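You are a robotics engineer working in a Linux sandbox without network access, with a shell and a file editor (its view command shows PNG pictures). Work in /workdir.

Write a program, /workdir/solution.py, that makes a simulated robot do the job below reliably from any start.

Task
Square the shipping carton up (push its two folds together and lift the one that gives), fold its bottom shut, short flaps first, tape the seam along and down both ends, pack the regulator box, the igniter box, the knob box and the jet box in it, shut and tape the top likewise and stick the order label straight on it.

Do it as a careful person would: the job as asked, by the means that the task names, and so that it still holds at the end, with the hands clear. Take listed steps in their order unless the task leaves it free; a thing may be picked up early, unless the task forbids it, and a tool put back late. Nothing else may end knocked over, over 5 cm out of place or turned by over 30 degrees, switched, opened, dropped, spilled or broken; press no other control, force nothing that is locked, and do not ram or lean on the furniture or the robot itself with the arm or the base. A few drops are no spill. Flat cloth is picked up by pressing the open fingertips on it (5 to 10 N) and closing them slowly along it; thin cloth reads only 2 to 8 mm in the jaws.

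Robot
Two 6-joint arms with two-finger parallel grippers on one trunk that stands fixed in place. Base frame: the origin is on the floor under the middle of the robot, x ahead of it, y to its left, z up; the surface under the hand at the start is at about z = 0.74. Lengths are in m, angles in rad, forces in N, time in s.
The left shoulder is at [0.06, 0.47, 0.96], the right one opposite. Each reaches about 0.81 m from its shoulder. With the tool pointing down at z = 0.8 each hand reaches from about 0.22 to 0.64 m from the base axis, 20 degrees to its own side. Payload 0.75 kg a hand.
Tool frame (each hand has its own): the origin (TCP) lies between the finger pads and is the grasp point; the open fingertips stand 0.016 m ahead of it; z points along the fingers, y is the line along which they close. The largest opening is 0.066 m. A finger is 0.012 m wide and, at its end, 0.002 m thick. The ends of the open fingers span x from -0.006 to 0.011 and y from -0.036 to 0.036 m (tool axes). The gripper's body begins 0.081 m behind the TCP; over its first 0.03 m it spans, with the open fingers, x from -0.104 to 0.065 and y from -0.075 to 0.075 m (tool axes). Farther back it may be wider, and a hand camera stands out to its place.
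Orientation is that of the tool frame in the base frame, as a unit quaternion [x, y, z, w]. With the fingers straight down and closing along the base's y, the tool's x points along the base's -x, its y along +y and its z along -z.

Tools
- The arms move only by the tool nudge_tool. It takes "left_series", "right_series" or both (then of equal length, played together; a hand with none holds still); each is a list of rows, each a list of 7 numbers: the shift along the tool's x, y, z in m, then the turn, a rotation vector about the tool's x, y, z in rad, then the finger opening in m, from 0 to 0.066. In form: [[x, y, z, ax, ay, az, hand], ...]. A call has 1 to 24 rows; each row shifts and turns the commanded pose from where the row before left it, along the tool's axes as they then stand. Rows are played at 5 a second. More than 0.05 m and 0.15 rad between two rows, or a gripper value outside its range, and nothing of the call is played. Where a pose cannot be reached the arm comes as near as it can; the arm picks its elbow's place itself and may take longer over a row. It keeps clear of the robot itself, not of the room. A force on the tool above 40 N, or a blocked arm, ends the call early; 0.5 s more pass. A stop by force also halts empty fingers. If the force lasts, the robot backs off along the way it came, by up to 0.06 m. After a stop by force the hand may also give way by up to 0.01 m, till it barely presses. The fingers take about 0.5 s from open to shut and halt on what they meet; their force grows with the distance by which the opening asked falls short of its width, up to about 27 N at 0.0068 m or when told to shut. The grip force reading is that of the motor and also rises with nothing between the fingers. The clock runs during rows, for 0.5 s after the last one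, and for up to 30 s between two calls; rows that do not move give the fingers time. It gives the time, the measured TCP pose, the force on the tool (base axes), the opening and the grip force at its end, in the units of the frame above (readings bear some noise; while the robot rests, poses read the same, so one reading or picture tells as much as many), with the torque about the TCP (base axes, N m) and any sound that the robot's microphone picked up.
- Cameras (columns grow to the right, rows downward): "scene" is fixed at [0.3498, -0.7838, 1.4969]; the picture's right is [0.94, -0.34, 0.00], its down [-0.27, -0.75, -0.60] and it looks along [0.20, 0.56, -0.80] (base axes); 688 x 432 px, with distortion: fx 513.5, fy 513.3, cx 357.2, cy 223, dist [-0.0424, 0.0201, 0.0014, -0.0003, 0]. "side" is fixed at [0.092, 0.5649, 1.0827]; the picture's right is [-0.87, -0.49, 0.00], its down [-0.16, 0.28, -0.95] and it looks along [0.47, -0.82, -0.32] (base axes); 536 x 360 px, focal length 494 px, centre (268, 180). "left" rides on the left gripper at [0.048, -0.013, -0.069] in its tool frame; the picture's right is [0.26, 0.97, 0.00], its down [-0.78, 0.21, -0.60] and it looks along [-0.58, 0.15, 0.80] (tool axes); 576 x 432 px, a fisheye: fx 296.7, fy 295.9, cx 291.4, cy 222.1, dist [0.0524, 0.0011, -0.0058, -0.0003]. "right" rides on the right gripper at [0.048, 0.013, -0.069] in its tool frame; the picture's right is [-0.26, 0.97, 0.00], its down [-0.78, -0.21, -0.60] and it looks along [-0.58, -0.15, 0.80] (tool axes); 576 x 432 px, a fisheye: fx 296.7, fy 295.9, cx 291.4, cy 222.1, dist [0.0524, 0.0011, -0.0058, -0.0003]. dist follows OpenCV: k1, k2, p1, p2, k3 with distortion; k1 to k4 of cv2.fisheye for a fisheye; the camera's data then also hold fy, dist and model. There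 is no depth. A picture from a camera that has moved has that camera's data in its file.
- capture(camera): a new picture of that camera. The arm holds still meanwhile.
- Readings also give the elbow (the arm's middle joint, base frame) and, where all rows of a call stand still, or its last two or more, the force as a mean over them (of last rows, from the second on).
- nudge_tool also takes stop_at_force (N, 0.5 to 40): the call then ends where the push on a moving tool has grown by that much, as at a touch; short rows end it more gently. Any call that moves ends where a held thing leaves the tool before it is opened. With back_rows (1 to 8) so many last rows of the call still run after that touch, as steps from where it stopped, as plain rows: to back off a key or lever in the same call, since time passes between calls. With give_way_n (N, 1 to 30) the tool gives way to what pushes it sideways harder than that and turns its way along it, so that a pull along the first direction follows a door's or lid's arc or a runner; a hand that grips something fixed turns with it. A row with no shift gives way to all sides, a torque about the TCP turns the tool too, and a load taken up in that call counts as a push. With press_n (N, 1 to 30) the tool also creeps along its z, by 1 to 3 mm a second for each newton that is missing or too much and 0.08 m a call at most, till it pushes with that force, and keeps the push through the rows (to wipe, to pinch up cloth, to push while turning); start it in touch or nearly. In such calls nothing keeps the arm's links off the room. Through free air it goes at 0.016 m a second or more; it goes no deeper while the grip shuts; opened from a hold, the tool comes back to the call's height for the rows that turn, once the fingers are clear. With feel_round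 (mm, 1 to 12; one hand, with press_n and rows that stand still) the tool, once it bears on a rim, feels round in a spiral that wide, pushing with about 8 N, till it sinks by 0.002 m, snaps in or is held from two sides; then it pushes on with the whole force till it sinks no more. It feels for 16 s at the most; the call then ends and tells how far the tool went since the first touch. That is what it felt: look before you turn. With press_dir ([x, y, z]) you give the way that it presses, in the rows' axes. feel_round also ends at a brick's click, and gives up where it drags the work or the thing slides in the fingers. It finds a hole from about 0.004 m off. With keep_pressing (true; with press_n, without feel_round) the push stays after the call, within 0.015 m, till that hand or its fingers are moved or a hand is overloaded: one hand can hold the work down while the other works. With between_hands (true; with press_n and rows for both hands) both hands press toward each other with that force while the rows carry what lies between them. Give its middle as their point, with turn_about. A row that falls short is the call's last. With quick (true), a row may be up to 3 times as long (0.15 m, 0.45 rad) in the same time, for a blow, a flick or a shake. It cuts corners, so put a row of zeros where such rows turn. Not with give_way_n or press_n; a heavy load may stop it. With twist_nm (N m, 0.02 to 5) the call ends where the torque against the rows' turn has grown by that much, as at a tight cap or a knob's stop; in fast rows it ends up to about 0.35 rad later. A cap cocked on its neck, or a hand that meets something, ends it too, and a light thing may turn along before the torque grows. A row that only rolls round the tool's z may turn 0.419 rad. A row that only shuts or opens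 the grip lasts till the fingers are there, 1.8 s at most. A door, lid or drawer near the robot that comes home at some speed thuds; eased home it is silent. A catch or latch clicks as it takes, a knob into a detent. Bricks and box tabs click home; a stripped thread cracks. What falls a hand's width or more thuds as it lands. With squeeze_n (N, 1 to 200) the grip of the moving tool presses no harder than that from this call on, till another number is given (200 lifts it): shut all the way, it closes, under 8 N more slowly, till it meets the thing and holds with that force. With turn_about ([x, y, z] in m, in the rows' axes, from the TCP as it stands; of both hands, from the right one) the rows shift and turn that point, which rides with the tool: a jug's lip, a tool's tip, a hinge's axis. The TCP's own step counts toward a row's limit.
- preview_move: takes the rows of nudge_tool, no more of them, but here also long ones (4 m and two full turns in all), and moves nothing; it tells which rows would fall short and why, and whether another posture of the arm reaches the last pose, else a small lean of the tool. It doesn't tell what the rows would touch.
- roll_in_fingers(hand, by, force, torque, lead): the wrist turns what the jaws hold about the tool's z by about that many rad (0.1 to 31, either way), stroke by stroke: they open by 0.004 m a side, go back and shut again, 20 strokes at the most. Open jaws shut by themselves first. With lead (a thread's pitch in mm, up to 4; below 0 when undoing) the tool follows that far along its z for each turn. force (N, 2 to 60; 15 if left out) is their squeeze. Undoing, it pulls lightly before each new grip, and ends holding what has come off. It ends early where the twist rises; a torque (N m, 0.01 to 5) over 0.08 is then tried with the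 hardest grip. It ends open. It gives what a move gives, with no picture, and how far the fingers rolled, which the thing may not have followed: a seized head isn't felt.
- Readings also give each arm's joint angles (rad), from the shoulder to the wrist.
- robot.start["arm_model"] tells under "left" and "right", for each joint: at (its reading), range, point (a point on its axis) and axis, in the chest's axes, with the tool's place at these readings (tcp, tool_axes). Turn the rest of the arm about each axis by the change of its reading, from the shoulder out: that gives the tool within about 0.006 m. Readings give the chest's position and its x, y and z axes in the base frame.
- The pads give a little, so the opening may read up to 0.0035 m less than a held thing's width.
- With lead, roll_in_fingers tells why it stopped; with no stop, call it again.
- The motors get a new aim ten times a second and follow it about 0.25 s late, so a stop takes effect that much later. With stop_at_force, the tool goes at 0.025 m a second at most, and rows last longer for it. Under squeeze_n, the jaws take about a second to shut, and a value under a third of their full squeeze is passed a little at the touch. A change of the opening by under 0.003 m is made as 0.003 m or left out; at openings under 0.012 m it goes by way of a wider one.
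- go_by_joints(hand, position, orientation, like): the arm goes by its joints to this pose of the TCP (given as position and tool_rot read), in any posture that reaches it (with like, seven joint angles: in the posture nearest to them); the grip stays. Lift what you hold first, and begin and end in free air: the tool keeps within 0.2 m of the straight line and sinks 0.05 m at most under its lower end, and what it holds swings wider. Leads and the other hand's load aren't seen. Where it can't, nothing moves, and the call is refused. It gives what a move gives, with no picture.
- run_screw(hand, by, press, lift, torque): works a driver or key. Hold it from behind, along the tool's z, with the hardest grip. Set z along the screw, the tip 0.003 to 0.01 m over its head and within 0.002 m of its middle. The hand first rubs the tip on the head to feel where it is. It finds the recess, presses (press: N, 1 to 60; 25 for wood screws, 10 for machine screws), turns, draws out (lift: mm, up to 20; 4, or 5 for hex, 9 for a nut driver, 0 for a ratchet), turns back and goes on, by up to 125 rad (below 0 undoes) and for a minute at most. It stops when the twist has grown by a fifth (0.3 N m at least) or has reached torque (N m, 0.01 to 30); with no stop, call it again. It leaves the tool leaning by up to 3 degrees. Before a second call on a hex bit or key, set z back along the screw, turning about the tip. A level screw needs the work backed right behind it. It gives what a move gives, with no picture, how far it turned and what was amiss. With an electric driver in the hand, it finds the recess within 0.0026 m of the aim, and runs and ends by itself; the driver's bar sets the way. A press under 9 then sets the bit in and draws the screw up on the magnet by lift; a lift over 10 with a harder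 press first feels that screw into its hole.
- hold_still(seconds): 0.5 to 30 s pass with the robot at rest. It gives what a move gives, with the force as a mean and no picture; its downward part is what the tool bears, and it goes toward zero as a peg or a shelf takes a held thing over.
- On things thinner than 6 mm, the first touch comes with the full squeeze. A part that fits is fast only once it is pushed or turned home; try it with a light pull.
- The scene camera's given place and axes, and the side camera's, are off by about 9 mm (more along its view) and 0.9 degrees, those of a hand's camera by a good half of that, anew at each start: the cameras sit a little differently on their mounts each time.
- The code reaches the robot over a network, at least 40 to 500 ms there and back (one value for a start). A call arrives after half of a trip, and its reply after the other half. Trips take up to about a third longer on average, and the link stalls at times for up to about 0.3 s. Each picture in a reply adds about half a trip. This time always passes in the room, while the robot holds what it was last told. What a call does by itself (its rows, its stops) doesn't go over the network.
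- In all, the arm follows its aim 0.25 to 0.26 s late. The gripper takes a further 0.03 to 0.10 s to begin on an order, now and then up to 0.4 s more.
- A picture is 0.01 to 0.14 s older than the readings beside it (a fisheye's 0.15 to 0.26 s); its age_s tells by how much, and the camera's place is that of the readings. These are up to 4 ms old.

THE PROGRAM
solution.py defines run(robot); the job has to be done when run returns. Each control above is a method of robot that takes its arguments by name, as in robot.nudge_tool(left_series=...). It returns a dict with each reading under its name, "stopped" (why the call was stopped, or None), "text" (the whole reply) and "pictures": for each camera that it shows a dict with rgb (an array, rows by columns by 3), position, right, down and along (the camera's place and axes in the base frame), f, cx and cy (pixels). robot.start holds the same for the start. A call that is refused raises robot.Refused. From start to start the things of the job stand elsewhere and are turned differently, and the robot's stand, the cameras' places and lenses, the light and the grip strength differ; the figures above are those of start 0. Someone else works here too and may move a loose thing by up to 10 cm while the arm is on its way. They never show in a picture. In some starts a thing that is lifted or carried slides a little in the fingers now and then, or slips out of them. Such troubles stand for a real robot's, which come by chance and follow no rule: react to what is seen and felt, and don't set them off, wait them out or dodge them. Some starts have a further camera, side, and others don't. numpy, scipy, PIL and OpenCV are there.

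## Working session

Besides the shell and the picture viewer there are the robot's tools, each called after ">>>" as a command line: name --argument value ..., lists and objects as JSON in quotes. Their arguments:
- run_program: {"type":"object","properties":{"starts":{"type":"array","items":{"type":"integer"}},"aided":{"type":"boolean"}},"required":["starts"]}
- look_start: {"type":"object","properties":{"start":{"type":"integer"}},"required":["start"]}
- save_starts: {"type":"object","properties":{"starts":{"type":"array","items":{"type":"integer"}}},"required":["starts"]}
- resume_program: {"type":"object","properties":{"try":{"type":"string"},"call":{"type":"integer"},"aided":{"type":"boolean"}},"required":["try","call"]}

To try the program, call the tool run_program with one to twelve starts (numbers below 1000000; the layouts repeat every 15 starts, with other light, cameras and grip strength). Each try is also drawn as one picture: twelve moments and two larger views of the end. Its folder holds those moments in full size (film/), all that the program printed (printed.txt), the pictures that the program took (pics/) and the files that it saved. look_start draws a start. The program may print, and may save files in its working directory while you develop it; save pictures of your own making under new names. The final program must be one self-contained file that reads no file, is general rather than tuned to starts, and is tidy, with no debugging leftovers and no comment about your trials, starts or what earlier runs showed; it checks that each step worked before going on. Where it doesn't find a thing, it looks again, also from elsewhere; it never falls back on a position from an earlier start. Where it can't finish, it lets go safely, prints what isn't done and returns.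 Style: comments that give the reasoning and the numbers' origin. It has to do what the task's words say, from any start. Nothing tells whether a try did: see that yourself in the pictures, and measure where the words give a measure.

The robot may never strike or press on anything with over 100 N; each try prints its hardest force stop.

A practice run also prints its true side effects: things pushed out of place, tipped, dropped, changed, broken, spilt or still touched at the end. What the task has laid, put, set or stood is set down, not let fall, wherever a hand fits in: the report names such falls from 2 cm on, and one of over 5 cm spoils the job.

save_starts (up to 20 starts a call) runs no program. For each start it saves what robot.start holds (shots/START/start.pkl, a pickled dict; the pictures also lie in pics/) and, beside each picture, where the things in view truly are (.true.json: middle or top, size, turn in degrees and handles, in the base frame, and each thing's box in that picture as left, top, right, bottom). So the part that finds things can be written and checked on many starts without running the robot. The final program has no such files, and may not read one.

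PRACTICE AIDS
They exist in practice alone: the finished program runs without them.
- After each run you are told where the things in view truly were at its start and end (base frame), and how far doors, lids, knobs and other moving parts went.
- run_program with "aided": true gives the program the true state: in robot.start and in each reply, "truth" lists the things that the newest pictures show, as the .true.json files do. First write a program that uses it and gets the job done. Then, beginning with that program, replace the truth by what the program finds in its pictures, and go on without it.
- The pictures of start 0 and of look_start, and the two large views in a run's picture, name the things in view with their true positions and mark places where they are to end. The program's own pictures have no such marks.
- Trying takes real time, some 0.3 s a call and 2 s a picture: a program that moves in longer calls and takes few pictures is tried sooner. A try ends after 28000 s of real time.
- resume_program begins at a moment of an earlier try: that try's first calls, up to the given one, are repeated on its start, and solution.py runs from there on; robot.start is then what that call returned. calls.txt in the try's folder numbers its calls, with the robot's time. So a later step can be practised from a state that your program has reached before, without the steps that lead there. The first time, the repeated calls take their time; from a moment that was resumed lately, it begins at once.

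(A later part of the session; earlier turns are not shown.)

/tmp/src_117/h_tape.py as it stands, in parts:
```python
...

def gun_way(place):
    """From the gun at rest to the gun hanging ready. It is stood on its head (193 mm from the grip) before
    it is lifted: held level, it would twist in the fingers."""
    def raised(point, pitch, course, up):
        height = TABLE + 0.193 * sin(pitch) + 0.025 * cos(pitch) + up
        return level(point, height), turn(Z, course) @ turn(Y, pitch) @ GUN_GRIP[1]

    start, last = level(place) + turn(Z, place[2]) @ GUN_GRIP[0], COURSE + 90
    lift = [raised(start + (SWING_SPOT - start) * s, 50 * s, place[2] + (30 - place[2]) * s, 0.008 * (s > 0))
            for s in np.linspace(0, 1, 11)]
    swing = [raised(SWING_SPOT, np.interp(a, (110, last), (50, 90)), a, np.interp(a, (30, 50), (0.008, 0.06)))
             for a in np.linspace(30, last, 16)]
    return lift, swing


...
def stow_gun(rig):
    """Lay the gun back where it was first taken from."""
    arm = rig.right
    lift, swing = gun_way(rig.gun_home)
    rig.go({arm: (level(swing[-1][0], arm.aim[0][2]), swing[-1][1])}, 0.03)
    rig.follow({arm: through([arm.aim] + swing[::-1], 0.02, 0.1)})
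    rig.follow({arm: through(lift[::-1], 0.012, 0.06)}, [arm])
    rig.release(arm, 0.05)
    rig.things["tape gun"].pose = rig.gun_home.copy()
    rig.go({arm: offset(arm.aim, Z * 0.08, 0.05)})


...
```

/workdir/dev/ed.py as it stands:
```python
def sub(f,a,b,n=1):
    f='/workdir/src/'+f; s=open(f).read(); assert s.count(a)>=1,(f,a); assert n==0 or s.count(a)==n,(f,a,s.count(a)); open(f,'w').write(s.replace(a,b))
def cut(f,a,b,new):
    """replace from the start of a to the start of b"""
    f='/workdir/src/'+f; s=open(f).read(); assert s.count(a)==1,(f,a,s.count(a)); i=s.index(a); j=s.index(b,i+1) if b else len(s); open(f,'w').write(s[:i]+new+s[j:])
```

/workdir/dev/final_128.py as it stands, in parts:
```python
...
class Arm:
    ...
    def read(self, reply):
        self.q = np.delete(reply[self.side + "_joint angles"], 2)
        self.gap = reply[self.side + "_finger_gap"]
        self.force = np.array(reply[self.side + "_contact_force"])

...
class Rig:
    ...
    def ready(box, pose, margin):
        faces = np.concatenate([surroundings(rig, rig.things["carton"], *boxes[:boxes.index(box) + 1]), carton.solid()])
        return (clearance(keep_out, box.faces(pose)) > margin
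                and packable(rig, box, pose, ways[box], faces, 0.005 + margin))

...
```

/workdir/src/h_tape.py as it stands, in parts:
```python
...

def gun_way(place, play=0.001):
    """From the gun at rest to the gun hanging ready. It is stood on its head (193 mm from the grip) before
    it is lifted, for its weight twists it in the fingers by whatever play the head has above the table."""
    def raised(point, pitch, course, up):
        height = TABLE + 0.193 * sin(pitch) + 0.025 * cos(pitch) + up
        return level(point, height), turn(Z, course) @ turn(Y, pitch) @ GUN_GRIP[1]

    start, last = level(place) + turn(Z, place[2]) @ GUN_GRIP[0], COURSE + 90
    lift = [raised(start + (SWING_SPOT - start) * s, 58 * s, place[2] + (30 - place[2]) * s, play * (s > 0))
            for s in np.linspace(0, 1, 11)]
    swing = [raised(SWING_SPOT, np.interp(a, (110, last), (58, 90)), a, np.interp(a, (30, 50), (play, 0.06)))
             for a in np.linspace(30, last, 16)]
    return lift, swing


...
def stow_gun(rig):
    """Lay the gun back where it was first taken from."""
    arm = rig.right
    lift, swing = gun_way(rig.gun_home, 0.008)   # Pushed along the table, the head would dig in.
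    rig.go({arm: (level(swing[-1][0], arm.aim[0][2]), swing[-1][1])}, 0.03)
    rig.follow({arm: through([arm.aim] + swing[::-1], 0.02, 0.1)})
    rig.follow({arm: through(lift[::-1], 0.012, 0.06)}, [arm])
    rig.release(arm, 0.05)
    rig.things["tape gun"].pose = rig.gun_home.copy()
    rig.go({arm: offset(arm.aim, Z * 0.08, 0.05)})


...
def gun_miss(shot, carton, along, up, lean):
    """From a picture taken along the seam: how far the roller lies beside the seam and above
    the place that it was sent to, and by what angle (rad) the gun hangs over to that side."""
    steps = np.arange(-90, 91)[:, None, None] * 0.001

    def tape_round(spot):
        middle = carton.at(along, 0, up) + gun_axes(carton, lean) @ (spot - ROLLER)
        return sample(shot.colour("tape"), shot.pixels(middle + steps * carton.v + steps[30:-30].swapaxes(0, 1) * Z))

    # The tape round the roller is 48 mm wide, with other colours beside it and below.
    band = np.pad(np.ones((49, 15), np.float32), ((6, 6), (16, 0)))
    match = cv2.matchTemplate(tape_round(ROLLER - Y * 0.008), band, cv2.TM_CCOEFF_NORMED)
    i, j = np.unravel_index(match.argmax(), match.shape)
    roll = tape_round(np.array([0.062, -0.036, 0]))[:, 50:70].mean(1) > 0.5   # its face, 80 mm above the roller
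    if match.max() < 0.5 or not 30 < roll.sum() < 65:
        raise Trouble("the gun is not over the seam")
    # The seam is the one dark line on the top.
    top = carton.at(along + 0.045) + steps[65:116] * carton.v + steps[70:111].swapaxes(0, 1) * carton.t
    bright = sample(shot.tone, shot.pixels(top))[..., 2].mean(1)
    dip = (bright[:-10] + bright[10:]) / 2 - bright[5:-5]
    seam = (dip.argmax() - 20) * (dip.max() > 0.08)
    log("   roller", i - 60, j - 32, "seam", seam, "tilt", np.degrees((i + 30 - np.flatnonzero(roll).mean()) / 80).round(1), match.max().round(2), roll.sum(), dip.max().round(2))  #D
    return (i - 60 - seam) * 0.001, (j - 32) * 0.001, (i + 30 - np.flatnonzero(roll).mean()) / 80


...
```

```bash
cd /workdir; python3 - <<'E'
exec(open('/workdir/dev/ed.py').read())
sub('h_tape.py','''def gun_way(place, play=0.001):
    """From the gun at rest to the gun hanging ready. It is stood on its head (193 mm from the grip) before
    it is lifted, for its weight twists it in the fingers by whatever play the head has above the table."""''','''def gun_way(place):
    """From the gun at rest to the gun hanging ready. It is stood on its head (193 mm from the grip) before
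    it is lifted, for its weight would twist it in the fingers. 8 mm of play keep the head from digging in."""''')
sub('h_tape.py','play * (s > 0))','0.008 * (s > 0))')
sub('h_tape.py','(play, 0.06)','(0.008, 0.06)')
sub('h_tape.py','gun_way(rig.gun_home, 0.008)   # Pushed along the table, the head would dig in.','gun_way(rig.gun_home)')
sub('h_tape.py','(dip.max() > 0.08)','(dip.max() > 0.125)')
sub('h_tape.py','    # The seam is the one dark line on the top.\n','    # The seam is the one dark line on the top: it dips by 0.17 or more, the edge of an old strip by under 0.1.\n')
E
grep -n "play" src/h_tape.py; cat dev/cfg; cat dev/strip; cat dev/sum; cat dev/lg; diff <(sed -n '/taping/,/def run_tape/p' dev/final_128.py | grep -v '^$' | head -400) /dev/null | wc -l
```

```text
26:    it is lifted, for its weight would twist it in the fingers. 8 mm of play keep the head from digging in."""
#!/bin/bash
# cfg RESUME LAST [extra files]
cd /workdir; echo "RESUME, LAST = $1, $2  #D" > /tmp/cfg.py; shift; shift; dev/build /tmp/cfg.py "$@"
#!/usr/bin/env python3
"""build the final solution.py: the sources without their debug lines"""
import glob,re,ast,collections,sys
lines=[l for f in sorted(glob.glob('/workdir/src/[a-y]_*.py')) for l in open(f).read().split('\n')[:-1]+['',''] if not l.rstrip().endswith('#D')]
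s=re.sub(r'\n{4,}','\n\n\n','\n'.join(lines)).rstrip()+'\n'
out=sys.argv[1] if len(sys.argv)>1 else '/workdir/solution.py'
open(out,'w').write(s)
tree=ast.parse(s); words=collections.Counter(re.findall(r'[A-Za-z_]\w*',re.sub(r'#.*|"""(?:.|\n)*?"""','',s)))
for n in ast.walk(tree):
    if isinstance(n,(ast.FunctionDef,ast.ClassDef)) and words[n.name]<2 and n.name not in('run',): print('unused',n.name)
    if isinstance(n,ast.Attribute) and isinstance(n.ctx,ast.Store) and words[n.attr]<2: print('unused attr',n.attr)
    if isinstance(n,ast.FunctionDef):
        st={x.id for x in ast.walk(n) if isinstance(x,ast.Name) and isinstance(x.ctx,ast.Store)}|{a.arg for a in n.args.args}
        ld={x.id for x in ast.walk(n) if isinstance(x,ast.Name) and isinstance(x.ctx,ast.Load)}
        for k in st-ld-{'_','self'}: print('unused local',n.name,k)
for n in tree.body:
    for x in ast.walk(n) if isinstance(n,ast.Assign) else ():
        if isinstance(x,ast.Name) and isinstance(x.ctx,ast.Store) and words[x.id]<2: print('unused const',x.id)
    if isinstance(n,(ast.Import,ast.ImportFrom)):
        for a in n.names:
            if words[a.asname or a.name]<2: print('unused import',a.name)
L=s.split('\n'); print(len(L),'lines;',sum(len(l)>120 for l in L),'over 120;',sum(len(l)>130 for l in L),'over 130; debug words:',re.findall(r'\blog\((?!rgb)|RESUME|truth|pickle|\.state\(|#D',s))
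#!/bin/bash
# sum RUN : mishaps of all starts of a run
cd /workdir; for d in runs/$1_*; do echo "== $d"; RUN=$(basename $d) dev/lg "STEP|MISHAP|AGAIN|TROUBLE|stroke|taped|askew|NO CHAIN|SAVED" 130 | awk '/^STEP/{s=$2; next} /^SAVED/{if($2!="gun")c=$2"@"$5; else g=$5; next} {print "[" s " from " c "] " $0}'; done
#!/usr/bin/env python3
import sys,glob,re,os
d=os.environ.get('RUN') and sorted(glob.glob('/workdir/runs/'+os.environ['RUN']+'*'))[0] or sorted(glob.glob('/workdir/runs/*'))[-1]
calls=[(int(l.split()[0]),float(l.split()[1]),l.split()[3]) for l in open(d+'/calls.txt') if re.match(r'\d+ [\d.]+ s',l)]
for l in open(d+'/log.txt'):
    m=re.match(r'SAVED (\S+) clock ([\d.]+)',l)
    if m: l=f"SAVED {m[1]} {os.path.basename(d)} call {min((c for c in calls if c[2]!='capture'),key=lambda c:abs(c[1]-float(m[2])))[0]}"
    l=re.sub(r' +',' ',l.rstrip()).replace('[ ','[').replace(' ]',']').replace('. ',' ').replace('.]',']').replace('-0 ','0 ').replace('-0]','0]')
    if re.search(sys.argv[1] if len(sys.argv)>1 else '.',l): print(l[:int(sys.argv[2]) if len(sys.argv)>2 else 200])
401
```

```bash
cd /workdir; for r in runs/13[1-4]_*; do echo $r; grep -E "stroke|taped|roller" $r/log.txt | cut -c1-200; done
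```

```text
runs/131_start1036
   roller -4 -3 seam -4 tilt -0.4 0.95 46 0.35
taped [0.02 0.   0.  ] False
   roller 7 -9 seam -5 tilt 4.3 0.93 47 0.36
   roller -4 1 seam -5 tilt -0.7 0.95 47 0.36
stroke  rip |  rip rip, rip rip, rip rip, rip, rip |  rip |  rip | 0.1 0.0003
taped [1. 1. 1.] True
   roller 0 -5 seam -4 tilt 1.4 0.94 47 0.23
   roller -3 1 seam -4 tilt 0.0 0.96 47 0.23
taped [0.2 0.  0. ] False
   roller 1 -4 seam -4 tilt 1.1 0.95 46 0.24
   roller -1 5 seam -4 tilt 0.7 0.96 47 0.22
stroke  rip |  rip rip, rip, rip rip, rip rip, rip, rip, rip |  rip |  rip, snap, rip | 0.106 0.0007
taped [1. 1. 1.] True
runs/131_start1047
   roller 24 -3 seam -2 tilt 8.6 0.92 47 0.26
   roller -2 -3 seam -2 tilt -0.7 0.96 47 0.25
taped [0.06 0.   0.  ] False
taped [0.26 0.   0.  ] False
taped [0.24 0.   0.  ] False
taped [0.26 0.   0.  ] False
taped [0.32 0.   0.  ] False
taped [0.32 0.   0.  ] False
taped [0.22 0.   0.  ] False
taped [0.22 0.   0.  ] False
runs/131_start1058
   roller 26 1 seam -4 tilt 9.3 0.87 49 0.32
   roller -2 -4 seam -4 tilt 0.0 0.97 47 0.34
taped [0. 0. 0.] False
   roller 35 4 seam -5 tilt 10.0 0.86 51 0.28
   roller -5 1 seam -5 tilt 0.4 0.96 48 0.29
stroke  rip |  rip rip, rip, rip rip, rip rip, rip, rip |  rip |  rip | 0.106 0.0004
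taped [1. 1. 1.] True
   roller 34 -2 seam -1 tilt 10.4 0.87 50 0.26
   roller 1 3 seam -2 tilt -0.4 0.98 48 0.26
taped [0. 0. 0.] False
   roller 30 3 seam -2 tilt 9.3 0.88 49 0.32
   roller -3 0 seam -2 tilt 0.4 0.97 48 0.32
stroke  rip |  rip rip, rip, rip rip, rip rip, rip, rip rip |  rip |  rip | 0.112 0.0002
taped [1. 1. 1.] True
runs/131_start1059
   roller 19 -10 seam -1 tilt 2.5 0.96 48 0.29
   roller 1 3 seam -1 tilt 1.1 0.96 48 0.31
taped [0.08 0.   0.  ] False
   roller 24 -2 seam 0 tilt 8.2 0.91 48 0.38
   roller -1 0 seam 0 tilt -0.4 0.97 48 0.37
stroke  rip |  rip rip, rip rip, rip rip, rip |  rip rip |  | 0.1 0.0
taped [1. 1. 1.] True
   roller 22 -1 seam -2 tilt 7.5 0.9 48 0.21
   roller -1 -2 seam -2 tilt -0.4 0.96 48 0.2
taped [0.04 0.   0.  ] False
   roller 22 -2 seam -2 tilt 7.5 0.91 48 0.25
   roller -4 -2 seam -2 tilt -0.7 0.96 47 0.23
stroke  rip |  rip rip, rip, rip rip, rip rip, rip, rip |  rip |  rip, snap, rip | 0.106 0.0005
taped [1. 1. 1.] True
runs/132_start1047
   roller 18 -3 seam 1 tilt 6.4 0.94 47 0.39
   roller 3 2 seam 1 tilt 0.0 0.96 47 0.38
taped [0.22 0.   0.  ] False
   roller 16 -1 seam -3 tilt 4.3 0.96 47 0.4
   roller 0 6 seam -3 tilt 1.4 0.95 47 0.41
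   roller -4 0 seam -3 tilt -0.7 0.97 47 0.4
stroke  rip |  rip rip, rip, rip rip, rip rip, rip, rip |  rip |  rip | 0.1 0.0
taped [1. 1. 1.] True
runs/132_start1058
   roller 28 1 seam -3 tilt 9.7 0.88 48 0.27
   roller -3 0 seam -3 tilt 0.4 0.98 48 0.26
taped [0.28 0.   0.  ] False
   roller 40 -1 seam -6 tilt 14.0 0.83 50 0.24
   roller -3 5 seam -6 tilt 0.0 0.96 47 0.25
stroke  rip |  rip rip, rip, rip rip, rip rip, rip, rip, rip |  rip |  rip | 0.106 0.0003
taped [1. 1. 1.] True
runs/133_start1058
runs/134_start1036
   roller -4 -2 seam -3 tilt 0.0 0.97 47 0.32
stroke  rip, rip |  rip, rip, rip rip, rip rip, rip, rip |  rip rip |  | 0.1 0.0007
taped [1. 1. 1.] True
runs/134_start1047
   roller 8 0 seam -1 tilt 2.5 0.95 48 0.34
   roller -1 0 seam -1 tilt 0.0 0.96 47 0.34
stroke  rip |  rip rip, rip, rip rip, rip rip, rip |  rip |  rip | 0.1 0.0
taped [1. 1. 1.] True
runs/134_start1058
   roller 29 1 seam -4 tilt 10.4 0.87 50 0.39
   roller -4 2 seam -4 tilt -0.4 0.98 48 0.4
stroke  rip, rip |  rip rip, rip rip, rip rip, rip |  |  | 0.112 0.0002
taped [1. 0. 1.] False
   roller 28 3 seam 20 tilt 8.6 0.87 49 0.09
   roller 19 -3 seam 20 tilt 0.4 0.98 48 0.08
taped [1. 0. 1.] False
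   roller 27 2 seam 0 tilt 8.6 0.87 49 0.02
   roller 0 0 seam 0 tilt -0.4 0.98 48 0.02
stroke  rip |  rip rip, rip, rip rip, rip rip, rip, rip |  |  | 0.112 0.0002
taped [1. 0. 1.] False
   roller 21 -3 seam 0 tilt 8.2 0.9 48 0.08
   roller 1 1 seam 20 tilt -0.4 0.98 48 0.08
   roller 20 1 seam 0 tilt 0.4 0.98 48 0.08
   roller 2 4 seam 20 tilt 0.4 0.97 48 0.08
stroke  rip |  |  |  | 0.106 0.0004
taped [1. 0. 1.] False
   roller 36 3 seam 20 tilt 11.1 0.84 50 0.09
   roller 20 -5 seam 20 tilt 0.4 0.98 48 0.09
stroke  rip |  snap |  |  | 0.112 0.0003
taped [1. 0. 1.] False
   roller 32 -2 seam 0 tilt 10.7 0.87 49 0.0
   roller 0 -2 seam 0 tilt -0.7 0.96 47 0.01
stroke  rip |  rip rip, rip rip, rip rip, rip, rip |  rip |  | 0.1 0.0003
taped [1. 1. 1.] True
runs/134_start1059
   roller 18 -7 seam -1 tilt 6.1 0.93 48 0.32
   roller -1 -1 seam -1 tilt -0.4 0.98 48 0.31
stroke  rip |  rip rip, rip, rip rip, rip rip, rip |  |  | 0.1 0.0005
taped [1. 0. 1.] False
   roller 16 -3 seam 20 tilt 5.4 0.92 48 0.08
   roller 20 -4 seam 20 tilt 0.0 0.98 47 0.08
stroke  rip |  rip, rip snap, rip rip |  |  | 0.094 0.0005
taped [1. 0. 1.] False
   roller 14 -3 seam 0 tilt 5.0 0.92 47 0.08
   roller 1 2 seam 20 tilt 0.0 0.97 47 0.08
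   roller 21 0 seam 20 tilt 0.0 0.98 49 0.08
taped [1. 0. 1.] False
   roller 16 -1 seam 20 tilt 5.7 0.91 47 0.09
   roller 19 -4 seam 20 tilt -0.7 0.97 47 0.09
taped [1. 0. 1.] False
   roller 16 -2 seam 0 tilt 5.0 0.92 47 0.0
   roller -1 1 seam 0 tilt -0.4 0.96 48 0.01
stroke  rip |  rip rip, rip, rip rip, rip rip, rip, rip |  |  | 0.106 0.0003
taped [1. 0. 1.] False
   roller 15 -5 seam 0 tilt 5.4 0.92 48 0.02
   roller 0 2 seam 0 tilt -0.4 0.97 48 0.02
stroke  rip |  rip rip, rip, rip rip, rip rip, rip, rip rip |  |  | 0.1 0.0003
taped [1. 0. 1.] False
   roller 15 -3 seam 0 tilt 5.0 0.92 47 0.03
   roller 2 0 seam 0 tilt 0.4 0.96 48 0.03
stroke  rip |  rip rip, rip, rip rip, rip rip, rip, rip |  |  | 0.1 0.0005
taped [1. 0. 1.] False
   roller 14 -5 seam 20 tilt 4.7 0.92 48 0.08
   roller 22 1 seam 20 tilt 0.0 0.97 49 0.08
taped [1. 0. 1.] False
```

```bash
cd /workdir; grep -n "def state" -A28 src/d_motion.py; RUN=134_start1059 dev/lg . 220 | awk '/roller -1 -1/{f=1} f{print; n++} n>24{exit}'; echo; RUN=131_start1059 dev/lg . 220 | awk '/roller -1 0 seam 0/{f=1} f{print; n++} n>24{exit}'
```

```text
380:    def state(self, tag=""):  #D
381-        t = self.now; c = t.get("carton")  #D
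382-        s = " ".join(f"{''.join(w[0] for w in k.split())}={v['now']:.0f}" for k, v in sorted(t.items()) if "now" in v and abs(v["now"]) > 1.5 and k != "back wall")  #D
383-        if c: log("   >>", tag, c["centre"], c["yaw"], c["tilt"], s, *[(t[k]["centre"], t[k]["yaw"], t[k]["tilt"]) for k in t if k == tag])  #D
384-    def save(self, name):  #D
385-        things = {k: (t.pose, t.z, getattr(t, "upright", None)) for k, t in self.things.items()}  #D
386-        rest = {k: v for k, v in self.__dict__.items() if k not in ("robot", "things", "left", "right", "arms", "packed")}; rest["done"] = list(self.packed)  #D
387-        pickle.dump((things, rest, [dict(a.__dict__, held=a.held and a.held.name) for a in self.arms]), open(f"state_{name}.pkl", "wb")); log("SAVED", name, "clock", self.clock)  #D
388-    def resume(self):  #D
389-        if not RESUME: return 0  #D
390-        found = [pickle.load(open(f, "rb")) for run in RESUME[0].split() for f in glob.glob(f"/workdir/runs/{run}*/state_{RESUME[1]}.pkl")]  #D
391-        things, rest, arms = min(found, key=lambda d: abs(d[1]["clock"] - self.clock) + 10 * np.abs(d[2][0]["q"] - self.left.q).sum() + 10 * np.abs(d[2][1]["q"] - self.right.q).sum())  #D
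392-        if abs(rest["clock"] - self.clock) > 4: raise SystemExit(f"wrong call: clock {self.clock} for {rest['clock']}")  #D
393-        self.__dict__.update(rest)  #D
394-        for a, d in zip(self.arms, arms): a.__dict__.update(d); a.load = a.load or ()  #D
395-        self.things = rebuild(things); self.packed = {n: Box(n) for n in BOXES if n not in self.things}  #D
396-        for a in self.arms: a.held = self.things.get(a.held) if isinstance(a.held, str) else None  #D
397-        return RESUME[2] if len(RESUME) > 2 else RESUME[1] + 1  #D
398-    def keep(self, arm, picture):  #D
399-        self.count = getattr(self, "count", 0) + 1  #D
400-        log("shot", self.count, arm.side, arm.q.round(2))  #D
401-        pickle.dump(dict(side=arm.side, q=arm.q.copy(), pic=picture, truth=self.now, offset=arm.offset, mount=arm.mount_error, tone=arm.table_tone, things={k: (t.pose, t.z, getattr(t, 'upright', None)) for k, t in self.things.items()}), open(f"shot_{self.count:03d}.pkl", "wb"))  #D
402-def rebuild(things):  #D
403-    out, fresh = {}, {e[0].name: e[0] for e in wanted()}  #D
404-    for k, (pose, z, upright) in things.items():  #D
405-        t = fresh[k] if len(pose) == 3 else Thing("carton", "card", lying, pose, detail=20) if len(pose) == 4 else Carton(upright, pose, 0)  #D
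406-        t.pose, t.z, out[k] = np.array(pose), z, t  #D
407-    return out  #D
408-
 roller -1 -1 seam -1 tilt -0.4 0.98 48 0.31
536 r [0.602 -0.242 1.121] miss [0 -2 0] [0 0 0] F [-12 -1 -10] g 21.8
538 r [0.612 -0.248 1.046] miss [1 -1 0] [0 0 0] F [2 1 -2] g 21.8
 heard: rip
541 r [0.581 -0.227 1.055] miss [7 -8 1] [0 -2 0] F [16 -1 -2] g 23.5
 heard: rip
544 r [0.578 -0.225 1.094] miss [5 -8 -3] [-1 -1 0] F [3 -3 -8] g 23.9
 heard: rip
551 r [0.538 -0.183 1.117] miss [1 1 8] [2 0 -1] F [6 1 9] g 22.5
 heard: rip, rip, rip
555 r [0.465 -0.127 1.128] miss [-2 1 12] [1 -1 0] F [7 4 5] g 22.7
557 l [0.382 -0.073 0.977] miss [0 0 -2] [0 0 0] F [0 1 -4] g 65.9
560 l [0.445 -0.029 0.962] miss [1 -1 2] [0 0 0] F [-10 8 -2] g 0.0
562 l [0.443 -0.027 0.961] miss [-1 1 1] [0 0 0] F [0 0 -2] g 0.0
564 l [0.449 -0.036 0.944] miss [5 -9 30] [-3 -1 1] F [6 -6 20] g 0.0
 heard: rip, rip
568 r [0.392 -0.072 1.132] miss [-4 0 14] [1 -1 0] F [5 3 2] g 22.1
 heard: rip, rip
574 r [0.295 0.007 1.129] miss [-2 1 13] [0 -3 1] F [-1 -8 1] g 21.8
582 r [0.169 0.101 1.045] miss [-5 2 -6] [0 0 0] F [2 -10 -6] g 21.8
584 l [0.415 -0.075 0.944] miss [4 -9 32] [-3 -1 1] F [-6 6 14] g 0.0
587 r [0.193 0.08 1.047] miss [-11 5 -6] [1 0 0] F [-3 13 -3] g 22.3
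589 r [0.197 0.076 1.045] miss [-11 5 -7] [1 0 0] F [-3 13 -4] g 22.9
590 r [0.2 0.073 1.046] miss [-12 6 -6] [1 0 0] F [-3 13 -4] g 23.5
592 r [0.203 0.072 1.039] miss [-10 5 -4] [1 0 0] F [-4 4 -1] g 23.7

 roller -1 0 seam 0 tilt -0.4 0.97 48 0.37
818 r [0.598 -0.231 1.117] miss [1 1 1] [0 0 0] F [-13 -2 -9] g 21.8
820 r [0.608 -0.238 1.043] miss [2 1 2] [0 0 0] F [3 0 -1] g 21.8
821 r [0.605 -0.238 1.039] miss [0 -1 -2] [0 0 0] F [13 3 -2] g 21.8
 heard: rip
824 r [0.575 -0.22 1.05] miss [7 -10 0] [-1 -2 0] F [15 -1 -3] g 23.3
 heard: rip
826 r [0.572 -0.22 1.09] miss [5 -11 -2] [-2 -2 0] F [4 -3 -10] g 23.5
 heard: rip
834 r [0.532 -0.178 1.115] miss [0 0 12] [2 0 -1] F [3 -1 8] g 22.1
 heard: rip, rip
838 r [0.459 -0.125 1.125] miss [-3 -1 14] [1 -2 -1] F [7 4 5] g 22.1
840 l [0.377 -0.071 0.979] miss [0 -1 0] [0 0 0] F [-1 1 -5] g 65.7
 heard: rip
843 l [0.434 -0.025 0.961] miss [0 0 1] [0 0 0] F [-8 8 -1] g 0.0
846 l [0.438 -0.031 0.943] miss [5 -6 30] [-3 -1 1] F [6 -4 19] g 0.0
 heard: rip, rip
850 r [0.387 -0.071 1.128] miss [-3 -1 16] [1 -2 0] F [6 4 6] g 22.1
 heard: rip, rip
855 r [0.292 0.006 1.124] miss [1 0 13] [0 -3 0] F [0 -8 2] g 21.8
864 r [0.167 0.097 1.039] miss [-1 2 -8] [0 -1 0] F [1 -11 -6] g 21.8
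866 l [0.406 -0.071 0.943] miss [3 -7 32] [-3 -1 0] F [-6 6 15] g 0.0
868 r [0.19 0.076 1.041] miss [-8 4 -8] [0 -1 0] F [-4 14 -4] g 22.7
870 r [0.194 0.073 1.041] miss [-9 5 -9] [1 -1 0] F [-4 13 -4] g 23.3
 heard: ripTraceback (most recent call last):
  File "/workdir/dev/lg", line 9, in <module>
    if re.search(sys.argv[1] if len(sys.argv)>1 else '.',l): print(l[:int(sys.argv[2]) if len(sys.argv)>2 else 200])
                                                             ~~~~~^^^^^^^^^^^^^^^^^^^^^^^^^^^^^^^^^^^^^^^^^^^^^^^^^^
BrokenPipeError: [Errno 32] Broken pipe
Traceback (most recent call last):
  File "/workdir/dev/lg", line 9, in <module>
    if re.search(sys.argv[1] if len(sys.argv)>1 else '.',l): print(l[:int(sys.argv[2]) if len(sys.argv)>2 else 200])
                                                             ~~~~~^^^^^^^^^^^^^^^^^^^^^^^^^^^^^^^^^^^^^^^^^^^^^^^^^^
BrokenPipeError: [Errno 32] Broken pipe
```

```bash
cd /workdir; cat src/d_motion.py
```

```text
# ------------------------------------------------------------------ motion

OPEN = 0.066    # the jaws' largest opening
REACH = 0.595   # shoulder to wrist; the arm is straight at 0.606 and weak near it
REST = np.array([-0.1, -0.5, 1.7, 0, 1.3, 0])   # hand drawn in, high, on its own side

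# The hand as balls (x, y, z, radius in the tool frame), after the robot's description:
# the fingers' rail, the depth camera on -x, the fisheye on +x, the motor and the wrist.
BODY = np.array([[0, y, -0.098, 0.02] for y in (-0.055, -0.028, 0, 0.028, 0.055)]
                + [[-0.082, 0, -0.112, 0.028], [-0.045, 0, -0.115, 0.02], [0.044, 0, -0.072, 0.024],
                   [0.04, 0, -0.105, 0.022], [0, 0, -0.135, 0.035], [0, 0, -0.17, 0.04]])
FINGER = np.array([[0, 0.001, 0.011, 0.005], [0, 0.002, 0, 0.006], [0, 0.005, -0.015, 0.008],
                   [0, 0.009, -0.035, 0.012], [0, 0.014, -0.06, 0.018]])


def hand_balls(pose, gap, load=()):
    finger = FINGER + [0, gap / 2, 0, 0]
    balls = np.vstack([BODY, finger, finger * [1, -1, 1, 1], *load])
    return np.column_stack([pose[0] + balls[:, :3] @ pose[1].T, balls[:, 3]])


def clearance(balls, faces):
    """Least distance from any ball to any of the (rectangular) faces."""
    offset = balls[:, None, :3] - faces[:, 0]
    for edge in (faces[:, 1] - faces[:, 0], faces[:, 3] - faces[:, 0]):
        share = np.clip((offset * edge).sum(-1) / ((edge * edge).sum(-1) + 1e-12), 0, 1)
        offset = offset - share[..., None] * edge
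    return (np.linalg.norm(offset, axis=-1) - balls[:, 3:]).min()


def spacing(balls, others):
    return (np.linalg.norm(balls[:, None, :3] - others[:, :3], axis=-1) - balls[:, 3:] - others[:, 3]).min()


def body_clearance(balls):
    """Least distance to the robot's base plate and the arms' feet. The robot halts a hand 6 mm short of them."""
    plate = np.hypot(np.maximum(balls[:, 0] - 0.18, 0), np.maximum(balls[:, 2] - 0.835, 0)) - balls[:, 3]
    return min(plate.min(), spacing(balls, np.array([[*level(p, 0.85), 0.11] for p in SHOULDER.values()])))


def friction_band(side, q):
    """Reading less command at which each joint comes to rest, after turning up and after turning down.

    Friction sets the band's width; the shoulder also sags, the more the farther the hand is out."""
    _, wrist, tcp, _ = links(side, q)
    out = np.linalg.norm(level((wrist + tcp) / 2 - SHOULDER[side])) - 0.39
    middle = np.array([0, 0.2 + 3.2 * out, -0.1, 0, 0.15, 0])
    half = np.array([0.17, 1.0 + 1.4 * out, 0.45, 0.2, 0.25, 0.22])
    return np.radians([middle - half, middle + half])


class Arm:
    """One arm. All poses are true ones: the joints' readings plus the offsets that survey() finds."""

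    def __init__(self, side):
        self.side, self.sign = side, 1 if side == "left" else -1
        self.offset, self.mount_error, self.table_tone = np.zeros(6), np.zeros(6), None
        self.grip, self.held, self.load = OPEN, None, ()   # load: the held thing as balls in the tool frame
        self.way = np.zeros(6, int)   # for each joint: 1 if it last turned downward

    def read(self, reply):
        self.q = np.delete(reply[self.side + "_joint angles"], 2)
        self.gap = reply[self.side + "_finger_gap"]
        self.force = np.array(reply[self.side + "_contact_force"])

    @property
    def pose(self):
        return forward(self.side, self.q + self.offset)

    @property
    def aim(self):
        """Where the hand was last meant to be. What it presses on keeps it from there."""
        return forward(self.side, self.aim_q + self.offset)

    def postures(self, poses, start=None):
        """The ways to pass through all poses without a jump, each as an array of joint readings.
        A plan (without 'start') keeps margins to reach, body and joint ranges for later corrections to use."""
        stretch = max(np.linalg.norm(p - R[:, 2] * HAND - SHOULDER[self.side]) for p, R in poses)
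        if stretch > REACH + 0.008 * (start is not None):
            return []
        if start is None and any(p[0] < 0.36 and body_clearance(hand_balls((p, R), OPEN)) < 0.014 for p, R in poses):
            return []
        found = []
        for q in inverse(self.side, poses[0]) if start is None else [start + self.offset]:
            chain = []
            for pose in poses:
                q = advance(self.side, q, pose)
                if q is None:
                    break
                chain.append(q - self.offset)
            else:
                margin = 0.06 * (start is None)
                if np.all((chain > RANGE[:, 0] + margin) & (chain < RANGE[:, 1] - margin)):
                    found.append(np.array(chain))
        return found

    def reaches(self, poses):
        """Whether the arm can follow the poses with its wrist well bent forward. Near straight, it whirls."""
        return any(chain[:, 4].min() > 0.25 for chain in self.postures(poses))

    def eased(self, pose):
        """The pose, leaned about its fingertips toward the shoulder just as far as the arm's reach requires."""
        tips = offset(pose, back=-0.016)[0]
        axis = unit(np.cross(pose[1][:, 2], tips - SHOULDER[self.side]))
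        for lean in np.arange(0, 45, 0.5):
            leaned = tipped(tips, turn(axis, lean) @ pose[1])
            if np.linalg.norm(offset(leaned, back=HAND)[0] - SHOULDER[self.side]) < REACH - 0.012:
                return leaned
        return pose

    def balls(self, q):
        elbow, wrist, tcp, R = links(self.side, q + self.offset)
        forearm = [[*(wrist + (elbow - wrist) * s), 0.04] for s in np.linspace(0, 1, 6)]
        return np.vstack([hand_balls((tcp, R), self.grip, self.load), forearm])

    def rows(self, chain):
        """Rows for nudge_tool that lead along joint postures, with the friction allowed for."""
        rows = []
        for q in chain:
            moved = np.abs(q - self.aim_q) > 0.0015
            self.way = np.where(moved, q < self.aim_q, self.way)
            self.aim_q = np.where(moved, q, self.aim_q)
            p, R = forward(self.side, q - friction_band(self.side, q)[self.way, range(6)])
            shift, spin = self.sent[1].T @ (p - self.sent[0]), rotvec(self.sent[1].T @ R)
            # A row may go 0.05 m and 0.15 rad at the most; what is left over goes into the next.
            shift *= min(1, 0.049 / (np.linalg.norm(shift) + 1e-12))
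            spin *= min(1, 0.148 / (np.linalg.norm(spin) + 1e-12))
            self.sent = self.sent[0] + self.sent[1] @ shift, self.sent[1] @ rot(spin)
            rows.append([*map(float, shift), *map(float, spin), float(self.grip)])
        return rows

    def still(self, count):
        """Rows that leave the hand where it is."""
        return [[0.0] * 6 + [float(self.grip)]] * count

    def restart(self):
        """Take the reading as the command, as the robot does after a stop."""
        self.aim_q, self.sent = self.q.copy(), forward(self.side, self.q)

    def settle(self, before):
        """After a move in free air the joints that moved lie at the edge of their friction band.
        Counting from there makes the next move take out whatever miss is left."""
        band, sent = friction_band(self.side, self.q), nearest(self.side, self.sent, self.q)
        lag = np.clip(self.q - (self.q if sent is None else sent), *band)
        lag = np.where((self.q - before) * (1 - 2 * self.way) > 0.006, band[self.way, range(6)], lag)
        self.aim_q, self.sent = self.q.copy(), forward(self.side, self.q - lag)


class Stopped(Trouble):
    """The robot ended a move early."""


class Rig:
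    """Both arms, and the things that they have to keep clear of."""

    def __init__(self, robot):
        self.robot, self.heard = robot, ""
        self.things, self.packed, self.fixed = {}, {}, ROOM
        self.front = self.edge = None   # where the table ends toward the robot and toward its left
        self.gun_home = None            # where the tape gun was first taken from
        self.strip_whole = False        # whether the last strip of tape was heard to go on in one piece
        self.left, self.right = self.arms = Arm("left"), Arm("right")
        self.truth = {}  #D
        self.call("hold_still", seconds=0.5)
        for arm in self.arms:
            arm.restart()

    def call(self, name, **arguments):
        reply = getattr(self.robot, name)(**arguments)
        self.debug(reply)  #D
        self.heard += " ".join(re.findall(r"heard:.*", reply["text"]))
        if "left_joint angles" in reply:
            for arm in self.arms:
                arm.read(reply)
        return reply

    def play(self, chains, touching=()):
        """Lead arms along joint postures, together, 24 rows to a call. Arms in 'touching' are meant to press."""
        before = {arm: arm.q.copy() for arm in chains}
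        first, pushes, count = 0, 0, max(map(len, chains.values())) + 1
        while first < count:
            steps = range(first, min(first + 24, count))
            series = {arm.side + "_series": arm.rows([chains[arm][min(i, len(chains[arm]) - 1)] for i in steps])
                      if arm in chains else arm.still(len(steps)) for arm in self.arms}
            reply = self.call("nudge_tool", **series)
            stop = reply["stopped"] or "out of reach" in reply["text"] and "a pose was out of reach"
            first += len(steps)
            if stop:
                self.report(chains, reply)  #D
                log(*[l[:300] for l in reply["text"].split("\n") if "reach" in l or "stopped" in l], [a.q.round(2) for a in chains])  #D
                for arm in self.arms:
                    arm.restart()
                # The robot also stops when a flap that merely slid between the fingers comes out of them,
                # and when friction in the joints adds to an intended push and the sum reads 40 N.
                row, pushes = re.search(r"row ([1-9]\d*)", stop), pushes + ("force" in stop)
                slid = "left the tool" in stop and not any(arm.held for arm in self.arms)
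                pushed = "force" in stop and touching
                for arm in self.arms:
                    if "left the tool" in stop and f"{arm.side} hand" in stop:
                        arm.held, arm.load = None, ()
                if not row or pushes > 3 or not (slid or pushed):
                    raise Stopped(stop)
                first = steps[0] + int(row[1]) + (4 if pushed else 0)
        self.report(chains, reply)  #D
        for arm in chains:
            if arm not in touching:
                arm.settle(before[arm])

    def follow(self, paths, touching=()):
        """Lead hands along equally many poses, a row to each; more where a joint would have to turn fast."""
        for _ in range(4):
            paths = {arm: path if arm.held or arm.postures(path, arm.aim_q) else list(map(arm.eased, path))
                     for arm, path in paths.items()}
            chains = {arm: arm.postures(path, arm.aim_q) for arm, path in paths.items()}
            if not all(chains.values()):
                log("NO CHAIN", [(a.side, a.aim_q, p[0][0], p[-1][0]) for a, p in paths.items() if not chains[a]])  #D
                raise Trouble("a hand cannot follow its path")
            turns = [np.abs(np.diff([arm.aim_q, *chains[arm][0]], axis=0)).max(1) for arm in paths]
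            fast = np.max(turns, axis=0) > 0.25
            if not fast.any():
                break
            paths = {arm: [p for a, b, more in zip([arm.aim] + path, path, fast) for p in between(a, b, count=1 + more)]
                     for arm, path in paths.items()}
        self.play({arm: chain[0] for arm, chain in chains.items()}, touching)

    def go(self, goals, step=0.02, touching=(), exact=False):
        """Move hands straight to poses. With 'exact', a miss of over 2 mm is taken out afterwards."""
        count = max(len(between(arm.aim, goal, step)) for arm, goal in goals.items())
        self.follow({arm: between(arm.aim, goal, count=count) for arm, goal in goals.items()}, touching)
        if exact and any(np.linalg.norm(arm.pose[0] - goal[0]) > 0.002 for arm, goal in goals.items()):
            self.go(goals, step, touching)

    def shift(self, moves, **how):
        self.go({arm: (arm.aim[0] + move, arm.aim[1]) for arm, move in moves.items()}, **how)

    def jaws(self, gaps):
        """Open or shut jaws. Three rows last 0.6 s, a little more than their whole stroke takes."""
        for arm, gap in gaps.items():
            arm.grip = gap
        reply = self.call("nudge_tool", **{arm.side + "_series": arm.still(3) for arm in self.arms})
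        log("jaws", [(a.side[0], round(a.gap * 1000, 1)) for a in gaps], reply["stopped"] or "")  #D
        if reply["stopped"]:
            for arm in self.arms:
                arm.restart()

    def grasp(self, arm, thing, thinnest, thickest, load=()):
        """Shut the jaws and check by their opening that the thing is between them."""
        self.jaws({arm: 0})
        if not thinnest <= arm.gap <= thickest:
            raise Trouble(f"the {thing.name} was not gripped")
        arm.held, arm.load = thing, load

    def release(self, arm, gap):
        arm.held, arm.load = None, ()
        self.jaws({arm: min(gap, OPEN)})

    def back_off(self, *arms):
        """After a mishap: lower what is still held until it rests on something, let go, and draw the hands away."""
        for arm in arms:
            with suppress(Trouble):
                while arm.held and TABLE < arm.aim[0][2] > arm.pose[0][2] - 0.012:
                    self.shift({arm: -Z * 0.012}, step=0.004, touching=[arm])
            self.release(arm, arm.gap + 0.02)
        for arm in arms:
            with suppress(Trouble):
                # Up first: a hand that still presses would drag along what it touches.
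                self.go({arm: offset(arm.pose, Z * 0.01)}, 0.01)
                self.go({arm: offset(arm.aim, Z * 0.01, 0.05)}, 0.01)
                out = level(arm.aim[0] - SHOULDER[arm.side])
                self.shift({arm: Z * max(1.03 - arm.aim[0][2], 0) - unit(out) * max(np.linalg.norm(out) - 0.52, 0)})
        self.rest(*arms)

    def faces(self, *skip):
        skip += self.left.held, self.right.held
        return np.concatenate([self.fixed] + [t.solid() for t in self.things.values() if t not in skip])

    def other(self, arm):
        return self.arms[arm is self.left]

    def room(self, arm):
        """A function that gives how far this arm, in a posture, is from the things and the other arm."""
        faces, others = self.faces(), self.other(arm).balls(self.other(arm).q)

        def free(q):
            balls = arm.balls(q)
            return min(clearance(balls, faces), spacing(balls, others), body_clearance(balls))
        return free

    def travel(self, arm, goal):
        """Go to a posture through free air, joint by joint, arching over or round what is in the way."""
        if spacing(arm.balls(goal), self.other(arm).balls(self.other(arm).q)) < 0.015:
            self.rest(self.other(arm))
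        start, free = arm.aim_q, self.room(arm)
        s, straightest = np.linspace(0, 1, 25), min(0.4, start[2], goal[2]) - 0.001
        # 3 cm of room cover the calibration's error and the lag; near its ends the way may have as little as they do.
        need = np.minimum(0.03, np.minimum(free(start) + 0.2 * s, free(goal) + 0.2 * (1 - s)) - 0.004)
        best = -np.inf, None
        for arch in sorted(product((0, -0.3), np.arange(0, -0.9, -0.1), (0, 0.3, -0.3)), key=np.linalg.norm):
            def path(s, arch=arch):
                return start + np.outer(s, goal - start) + np.outer(np.sin(np.pi * s), [*arch, 0, 0, 0])
            margin = min(min(free(q) - n, q[2] - straightest, 3 - q[2]) for q, n in zip(path(s), need))
            best = max(best, (margin, path), key=lambda b: b[0])
            if margin >= 0:
                break
        log("travel", arm.side, goal.round(1), np.round(arch, 1), round(best[0], 3))  #D
        if best[0] < -0.025:
            raise Trouble(f"no free way for the {arm.side} arm")
        fine = best[1](np.linspace(0, 1, 121))
        poses = [forward(arm.side, q) for q in fine]
        # The way is cut into rows that keep well within a row's limits.
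        cost = np.cumsum([0] + [max(np.linalg.norm(b[0] - a[0]) / 0.035, np.linalg.norm(rotvec(a[1].T @ b[1])) / 0.13,
                                    np.abs(k - q).max() / 0.15)
                                for a, b, q, k in zip(poses, poses[1:], fine, fine[1:])])
        marks = np.linspace(0, cost[-1], int(cost[-1]) + 3)[1:]
        self.play({arm: best[1](np.interp(marks, cost + np.arange(121) * 1e-9, np.linspace(0, 1, 121)))})
        if np.abs(arm.q - goal).max() > 0.3:
            raise Trouble(f"the {arm.side} arm ended in another posture")

    def choose(self, arm, options):
        """Of options (cost, poses, tag), take the cheapest that the arm can follow.
        Returns its tag and the posture to begin in. A wrist that is straight or bent backward counts extra."""
        best = np.inf, None, None
        for cost, poses, tag in sorted(options, key=lambda option: option[0]):
            if cost >= best[0]:
                break
            for chain in arm.postures(through(poses, 0.03, 0.15)):
                backward, straight = chain[0][4] < 0, np.abs(chain[:, 4]).min() < 0.2
                total = cost + 0.02 * np.abs(chain[0] - arm.q).sum() + 0.5 * backward + straight
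                best = min(best, (total, tag, chain[0]), key=lambda b: b[0])
        if best[2] is None:
            raise Trouble(f"the {arm.side} hand cannot reach")
        return best[1:]

    def approach(self, arm, options, gap):
        """Choose among options, go to the first pose with the jaws at 'gap', and return the tag."""
        tag, q = self.choose(arm, options)
        arm.grip = gap
        self.travel(arm, q)
        return tag

    def rest(self, *arms):
        for arm in arms:
            if np.abs(arm.q - REST).max() > 0.1:
                self.travel(arm, REST)

    def look(self, arm):
        """A picture from where the hand is, once the soft joints have come to rest."""
        self.call("hold_still", seconds=0.5)
        picture = self.call("capture", camera=arm.side)["pictures"][arm.side]
        self.keep(arm, picture)  #D
        return Shot(arm, picture)

    def view(self, arm, eye, target, roll=0):
        """A picture of a target from about 'eye', with the hand rolled about so far from its easy posture."""
        arm.grip = OPEN
        free, options = self.room(arm), []
        # The fingers fill the picture's lower half, so the target is put 13 degrees above the middle.
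        own = frame([-0.39, 0.1 * arm.sign, 0.914], Y)
        for back, extra in product((0, 0.04, 0.08, 0.12), (0, 25, -25, 50, -50)):
            place = eye + unit(SHOULDER[arm.side] + Z * 0.2 - eye) * back
            gaze = unit(target - place)
            R = turn(gaze, roll + extra) @ frame(gaze, left_of(place - SHOULDER[arm.side])) @ own.T
            pose = place - R @ [0.048, -0.013 * arm.sign, -0.069], R   # the camera's stated place on the hand
            options += [(back + abs(extra) / 500, q[0]) for q in arm.postures([pose]) if q[0][4] > 0.2]
        for _, q in sorted(options, key=lambda option: option[0]):
            if free(q) > 0.025:
                self.travel(arm, q)
                return self.look(arm)
        raise Trouble(f"the {arm.side} camera finds no place to look from")

    def debug(self, r):  #D
        self.clock = r.get("clock", getattr(self, "clock", 0))  #D
        self.now = {t["name"].replace("shipping carton ", "").replace("shipping ", ""): t for t in r.get("truth", [])} or getattr(self, "now", {})  #D
        self.truth.update(self.now)  #D
        for l in r["text"].split("\n"):  #D
            if l.startswith("heard"): log("   ", l[:100])  #D
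    def report(self, chains, r):  #D
        for a in chains:  #D
            log(round(self.clock), a.side[0], a.pose[0], "miss", ((a.pose[0] - a.aim[0]) * 1000).round(), np.degrees(rotvec(a.pose[1] @ a.aim[1].T)).round(), "F", a.force.round(), "g", round(a.gap * 1000, 1), (r["stopped"] or "")[:90], "SHORT" * ("out of reach" in r["text"]))  #D
    def state(self, tag=""):  #D
        t = self.now; c = t.get("carton")  #D
        s = " ".join(f"{''.join(w[0] for w in k.split())}={v['now']:.0f}" for k, v in sorted(t.items()) if "now" in v and abs(v["now"]) > 1.5 and k != "back wall")  #D
        if c: log("   >>", tag, c["centre"], c["yaw"], c["tilt"], s, *[(t[k]["centre"], t[k]["yaw"], t[k]["tilt"]) for k in t if k == tag])  #D
    def save(self, name):  #D
        things = {k: (t.pose, t.z, getattr(t, "upright", None)) for k, t in self.things.items()}  #D
        rest = {k: v for k, v in self.__dict__.items() if k not in ("robot", "things", "left", "right", "arms", "packed")}; rest["done"] = list(self.packed)  #D
        pickle.dump((things, rest, [dict(a.__dict__, held=a.held and a.held.name) for a in self.arms]), open(f"state_{name}.pkl", "wb")); log("SAVED", name, "clock", self.clock)  #D
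    def resume(self):  #D
        if not RESUME: return 0  #D
        found = [pickle.load(open(f, "rb")) for run in RESUME[0].split() for f in glob.glob(f"/workdir/runs/{run}*/state_{RESUME[1]}.pkl")]  #D
        things, rest, arms = min(found, key=lambda d: abs(d[1]["clock"] - self.clock) + 10 * np.abs(d[2][0]["q"] - self.left.q).sum() + 10 * np.abs(d[2][1]["q"] - self.right.q).sum())  #D
        if abs(rest["clock"] - self.clock) > 4: raise SystemExit(f"wrong call: clock {self.clock} for {rest['clock']}")  #D
        self.__dict__.update(rest)  #D
        for a, d in zip(self.arms, arms): a.__dict__.update(d); a.load = a.load or ()  #D
        self.things = rebuild(things); self.packed = {n: Box(n) for n in BOXES if n not in self.things}  #D
        for a in self.arms: a.held = self.things.get(a.held) if isinstance(a.held, str) else None  #D
        return RESUME[2] if len(RESUME) > 2 else RESUME[1] + 1  #D
    def keep(self, arm, picture):  #D
        self.count = getattr(self, "count", 0) + 1  #D
        log("shot", self.count, arm.side, arm.q.round(2))  #D
        pickle.dump(dict(side=arm.side, q=arm.q.copy(), pic=picture, truth=self.now, offset=arm.offset, mount=arm.mount_error, tone=arm.table_tone, things={k: (t.pose, t.z, getattr(t, 'upright', None)) for k, t in self.things.items()}), open(f"shot_{self.count:03d}.pkl", "wb"))  #D
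def rebuild(things):  #D
    out, fresh = {}, {e[0].name: e[0] for e in wanted()}  #D
    for k, (pose, z, upright) in things.items():  #D
        t = fresh[k] if len(pose) == 3 else Thing("carton", "card", lying, pose, detail=20) if len(pose) == 4 else Carton(upright, pose, 0)  #D
        t.pose, t.z, out[k] = np.array(pose), z, t  #D
    return out  #D
```

```bash
cd /workdir; cat dev/gl | head -40; echo ----; cat dev/gla.py | head -60; echo ---; grep -n "ROLLER\b" src/c_models.py src/a_head.py; RUN=134_start1059 dev/lg SAVED; RUN=134_start1058 dev/lg SAVED
```

```text
#!/bin/bash
cd /workdir; dev/lg "DROP|MISHAP|TROUBLE|gun search|lay |gun home|miss.*stopped" 330 | sed "s/'name': 'red tape gun', //;s/'size': [^]]*\], //;s/'foot_top_z.*//;s/{'centre': //;s/'yaw': //;s/'tilt': //" | cut -c1-130
----
exec(open('/workdir/dev/vt.py').read())
import re
np.set_printoptions(precision=2,suppress=True,linewidth=200)
old=Shot.colour
def colour(s,name):
    if name.endswith('+'):
        if name not in s.maps: s.maps[name]=np.maximum(old(s,name[:-1]),old(s,'paper'))
        return s.maps[name]
    return old(s,name)
Shot.colour=colour
rows=[]
for d in sorted(glob.glob('runs/10[039]_*')):
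    L=open(d+'/log.txt').read().split('\n')
    for i,l in enumerate(L[:-1]):
        m=re.match(r'shot (\d+) ',l); k=re.match(r'\s*locate (\w+ box)',L[i+1])
        if not(m and k): continue
        s,things,T=load(d[5:],int(m[1]))
        b=things.get(k[1])
        if b is None or np.linalg.norm(s.camera()[0]-b.centre)>0.21 or k[1] not in T or abs(T[k[1]]['tilt'])>5: continue
        out=[]
        for c in (b.colour,b.colour+'+'):
            t=copy.copy(b); t.pose=b.pose.copy(); t.colour=c
            f=refine([s],t,(12,8,4,3)); out+=[*f,*err(T,t)]
        rows.append(out)
        if out[0]<0.66 or out[5]<0.66 or np.abs(np.array(out[2:5])-out[7:10]).max()>2: print(d[5:],m[1],k[1],np.array(out[:5]),np.array(out[5:]),'was',err(T,b))
R=np.array(rows); print(len(R),np.median(R[:,0]),np.median(R[:,5]),np.percentile(R[:,0],[1,5,20]),np.percentile(R[:,5],[1,5,20]))
---
src/c_models.py:110:ROLLER = np.array([0.1415, -0.0505, 0])   # its pressing roller, 12 mm in radius
SAVED 0 134_start1059 call 47
SAVED 1 134_start1059 call 113
SAVED 2 134_start1059 call 150
SAVED 3 134_start1059 call 164
SAVED 4 134_start1059 call 178
SAVED 5 134_start1059 call 208
SAVED gun 134_start1059 call 238
SAVED gun 134_start1059 call 317
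SAVED gun 134_start1059 call 398
SAVED gun 134_start1059 call 489
SAVED gun 134_start1059 call 563
SAVED gun 134_start1059 call 640
SAVED gun 134_start1059 call 717
SAVED gun 134_start1059 call 795
SAVED 0 134_start1058 call 47
SAVED 1 134_start1058 call 92
SAVED 2 134_start1058 call 121
SAVED 3 134_start1058 call 136
SAVED 4 134_start1058 call 150
SAVED 5 134_start1058 call 183
SAVED gun 134_start1058 call 212
SAVED gun 134_start1058 call 286
SAVED gun 134_start1058 call 356
SAVED gun 134_start1058 call 431
SAVED gun 134_start1058 call 529
SAVED gun 134_start1058 call 630
SAVED 6 134_start1058 call 685
```

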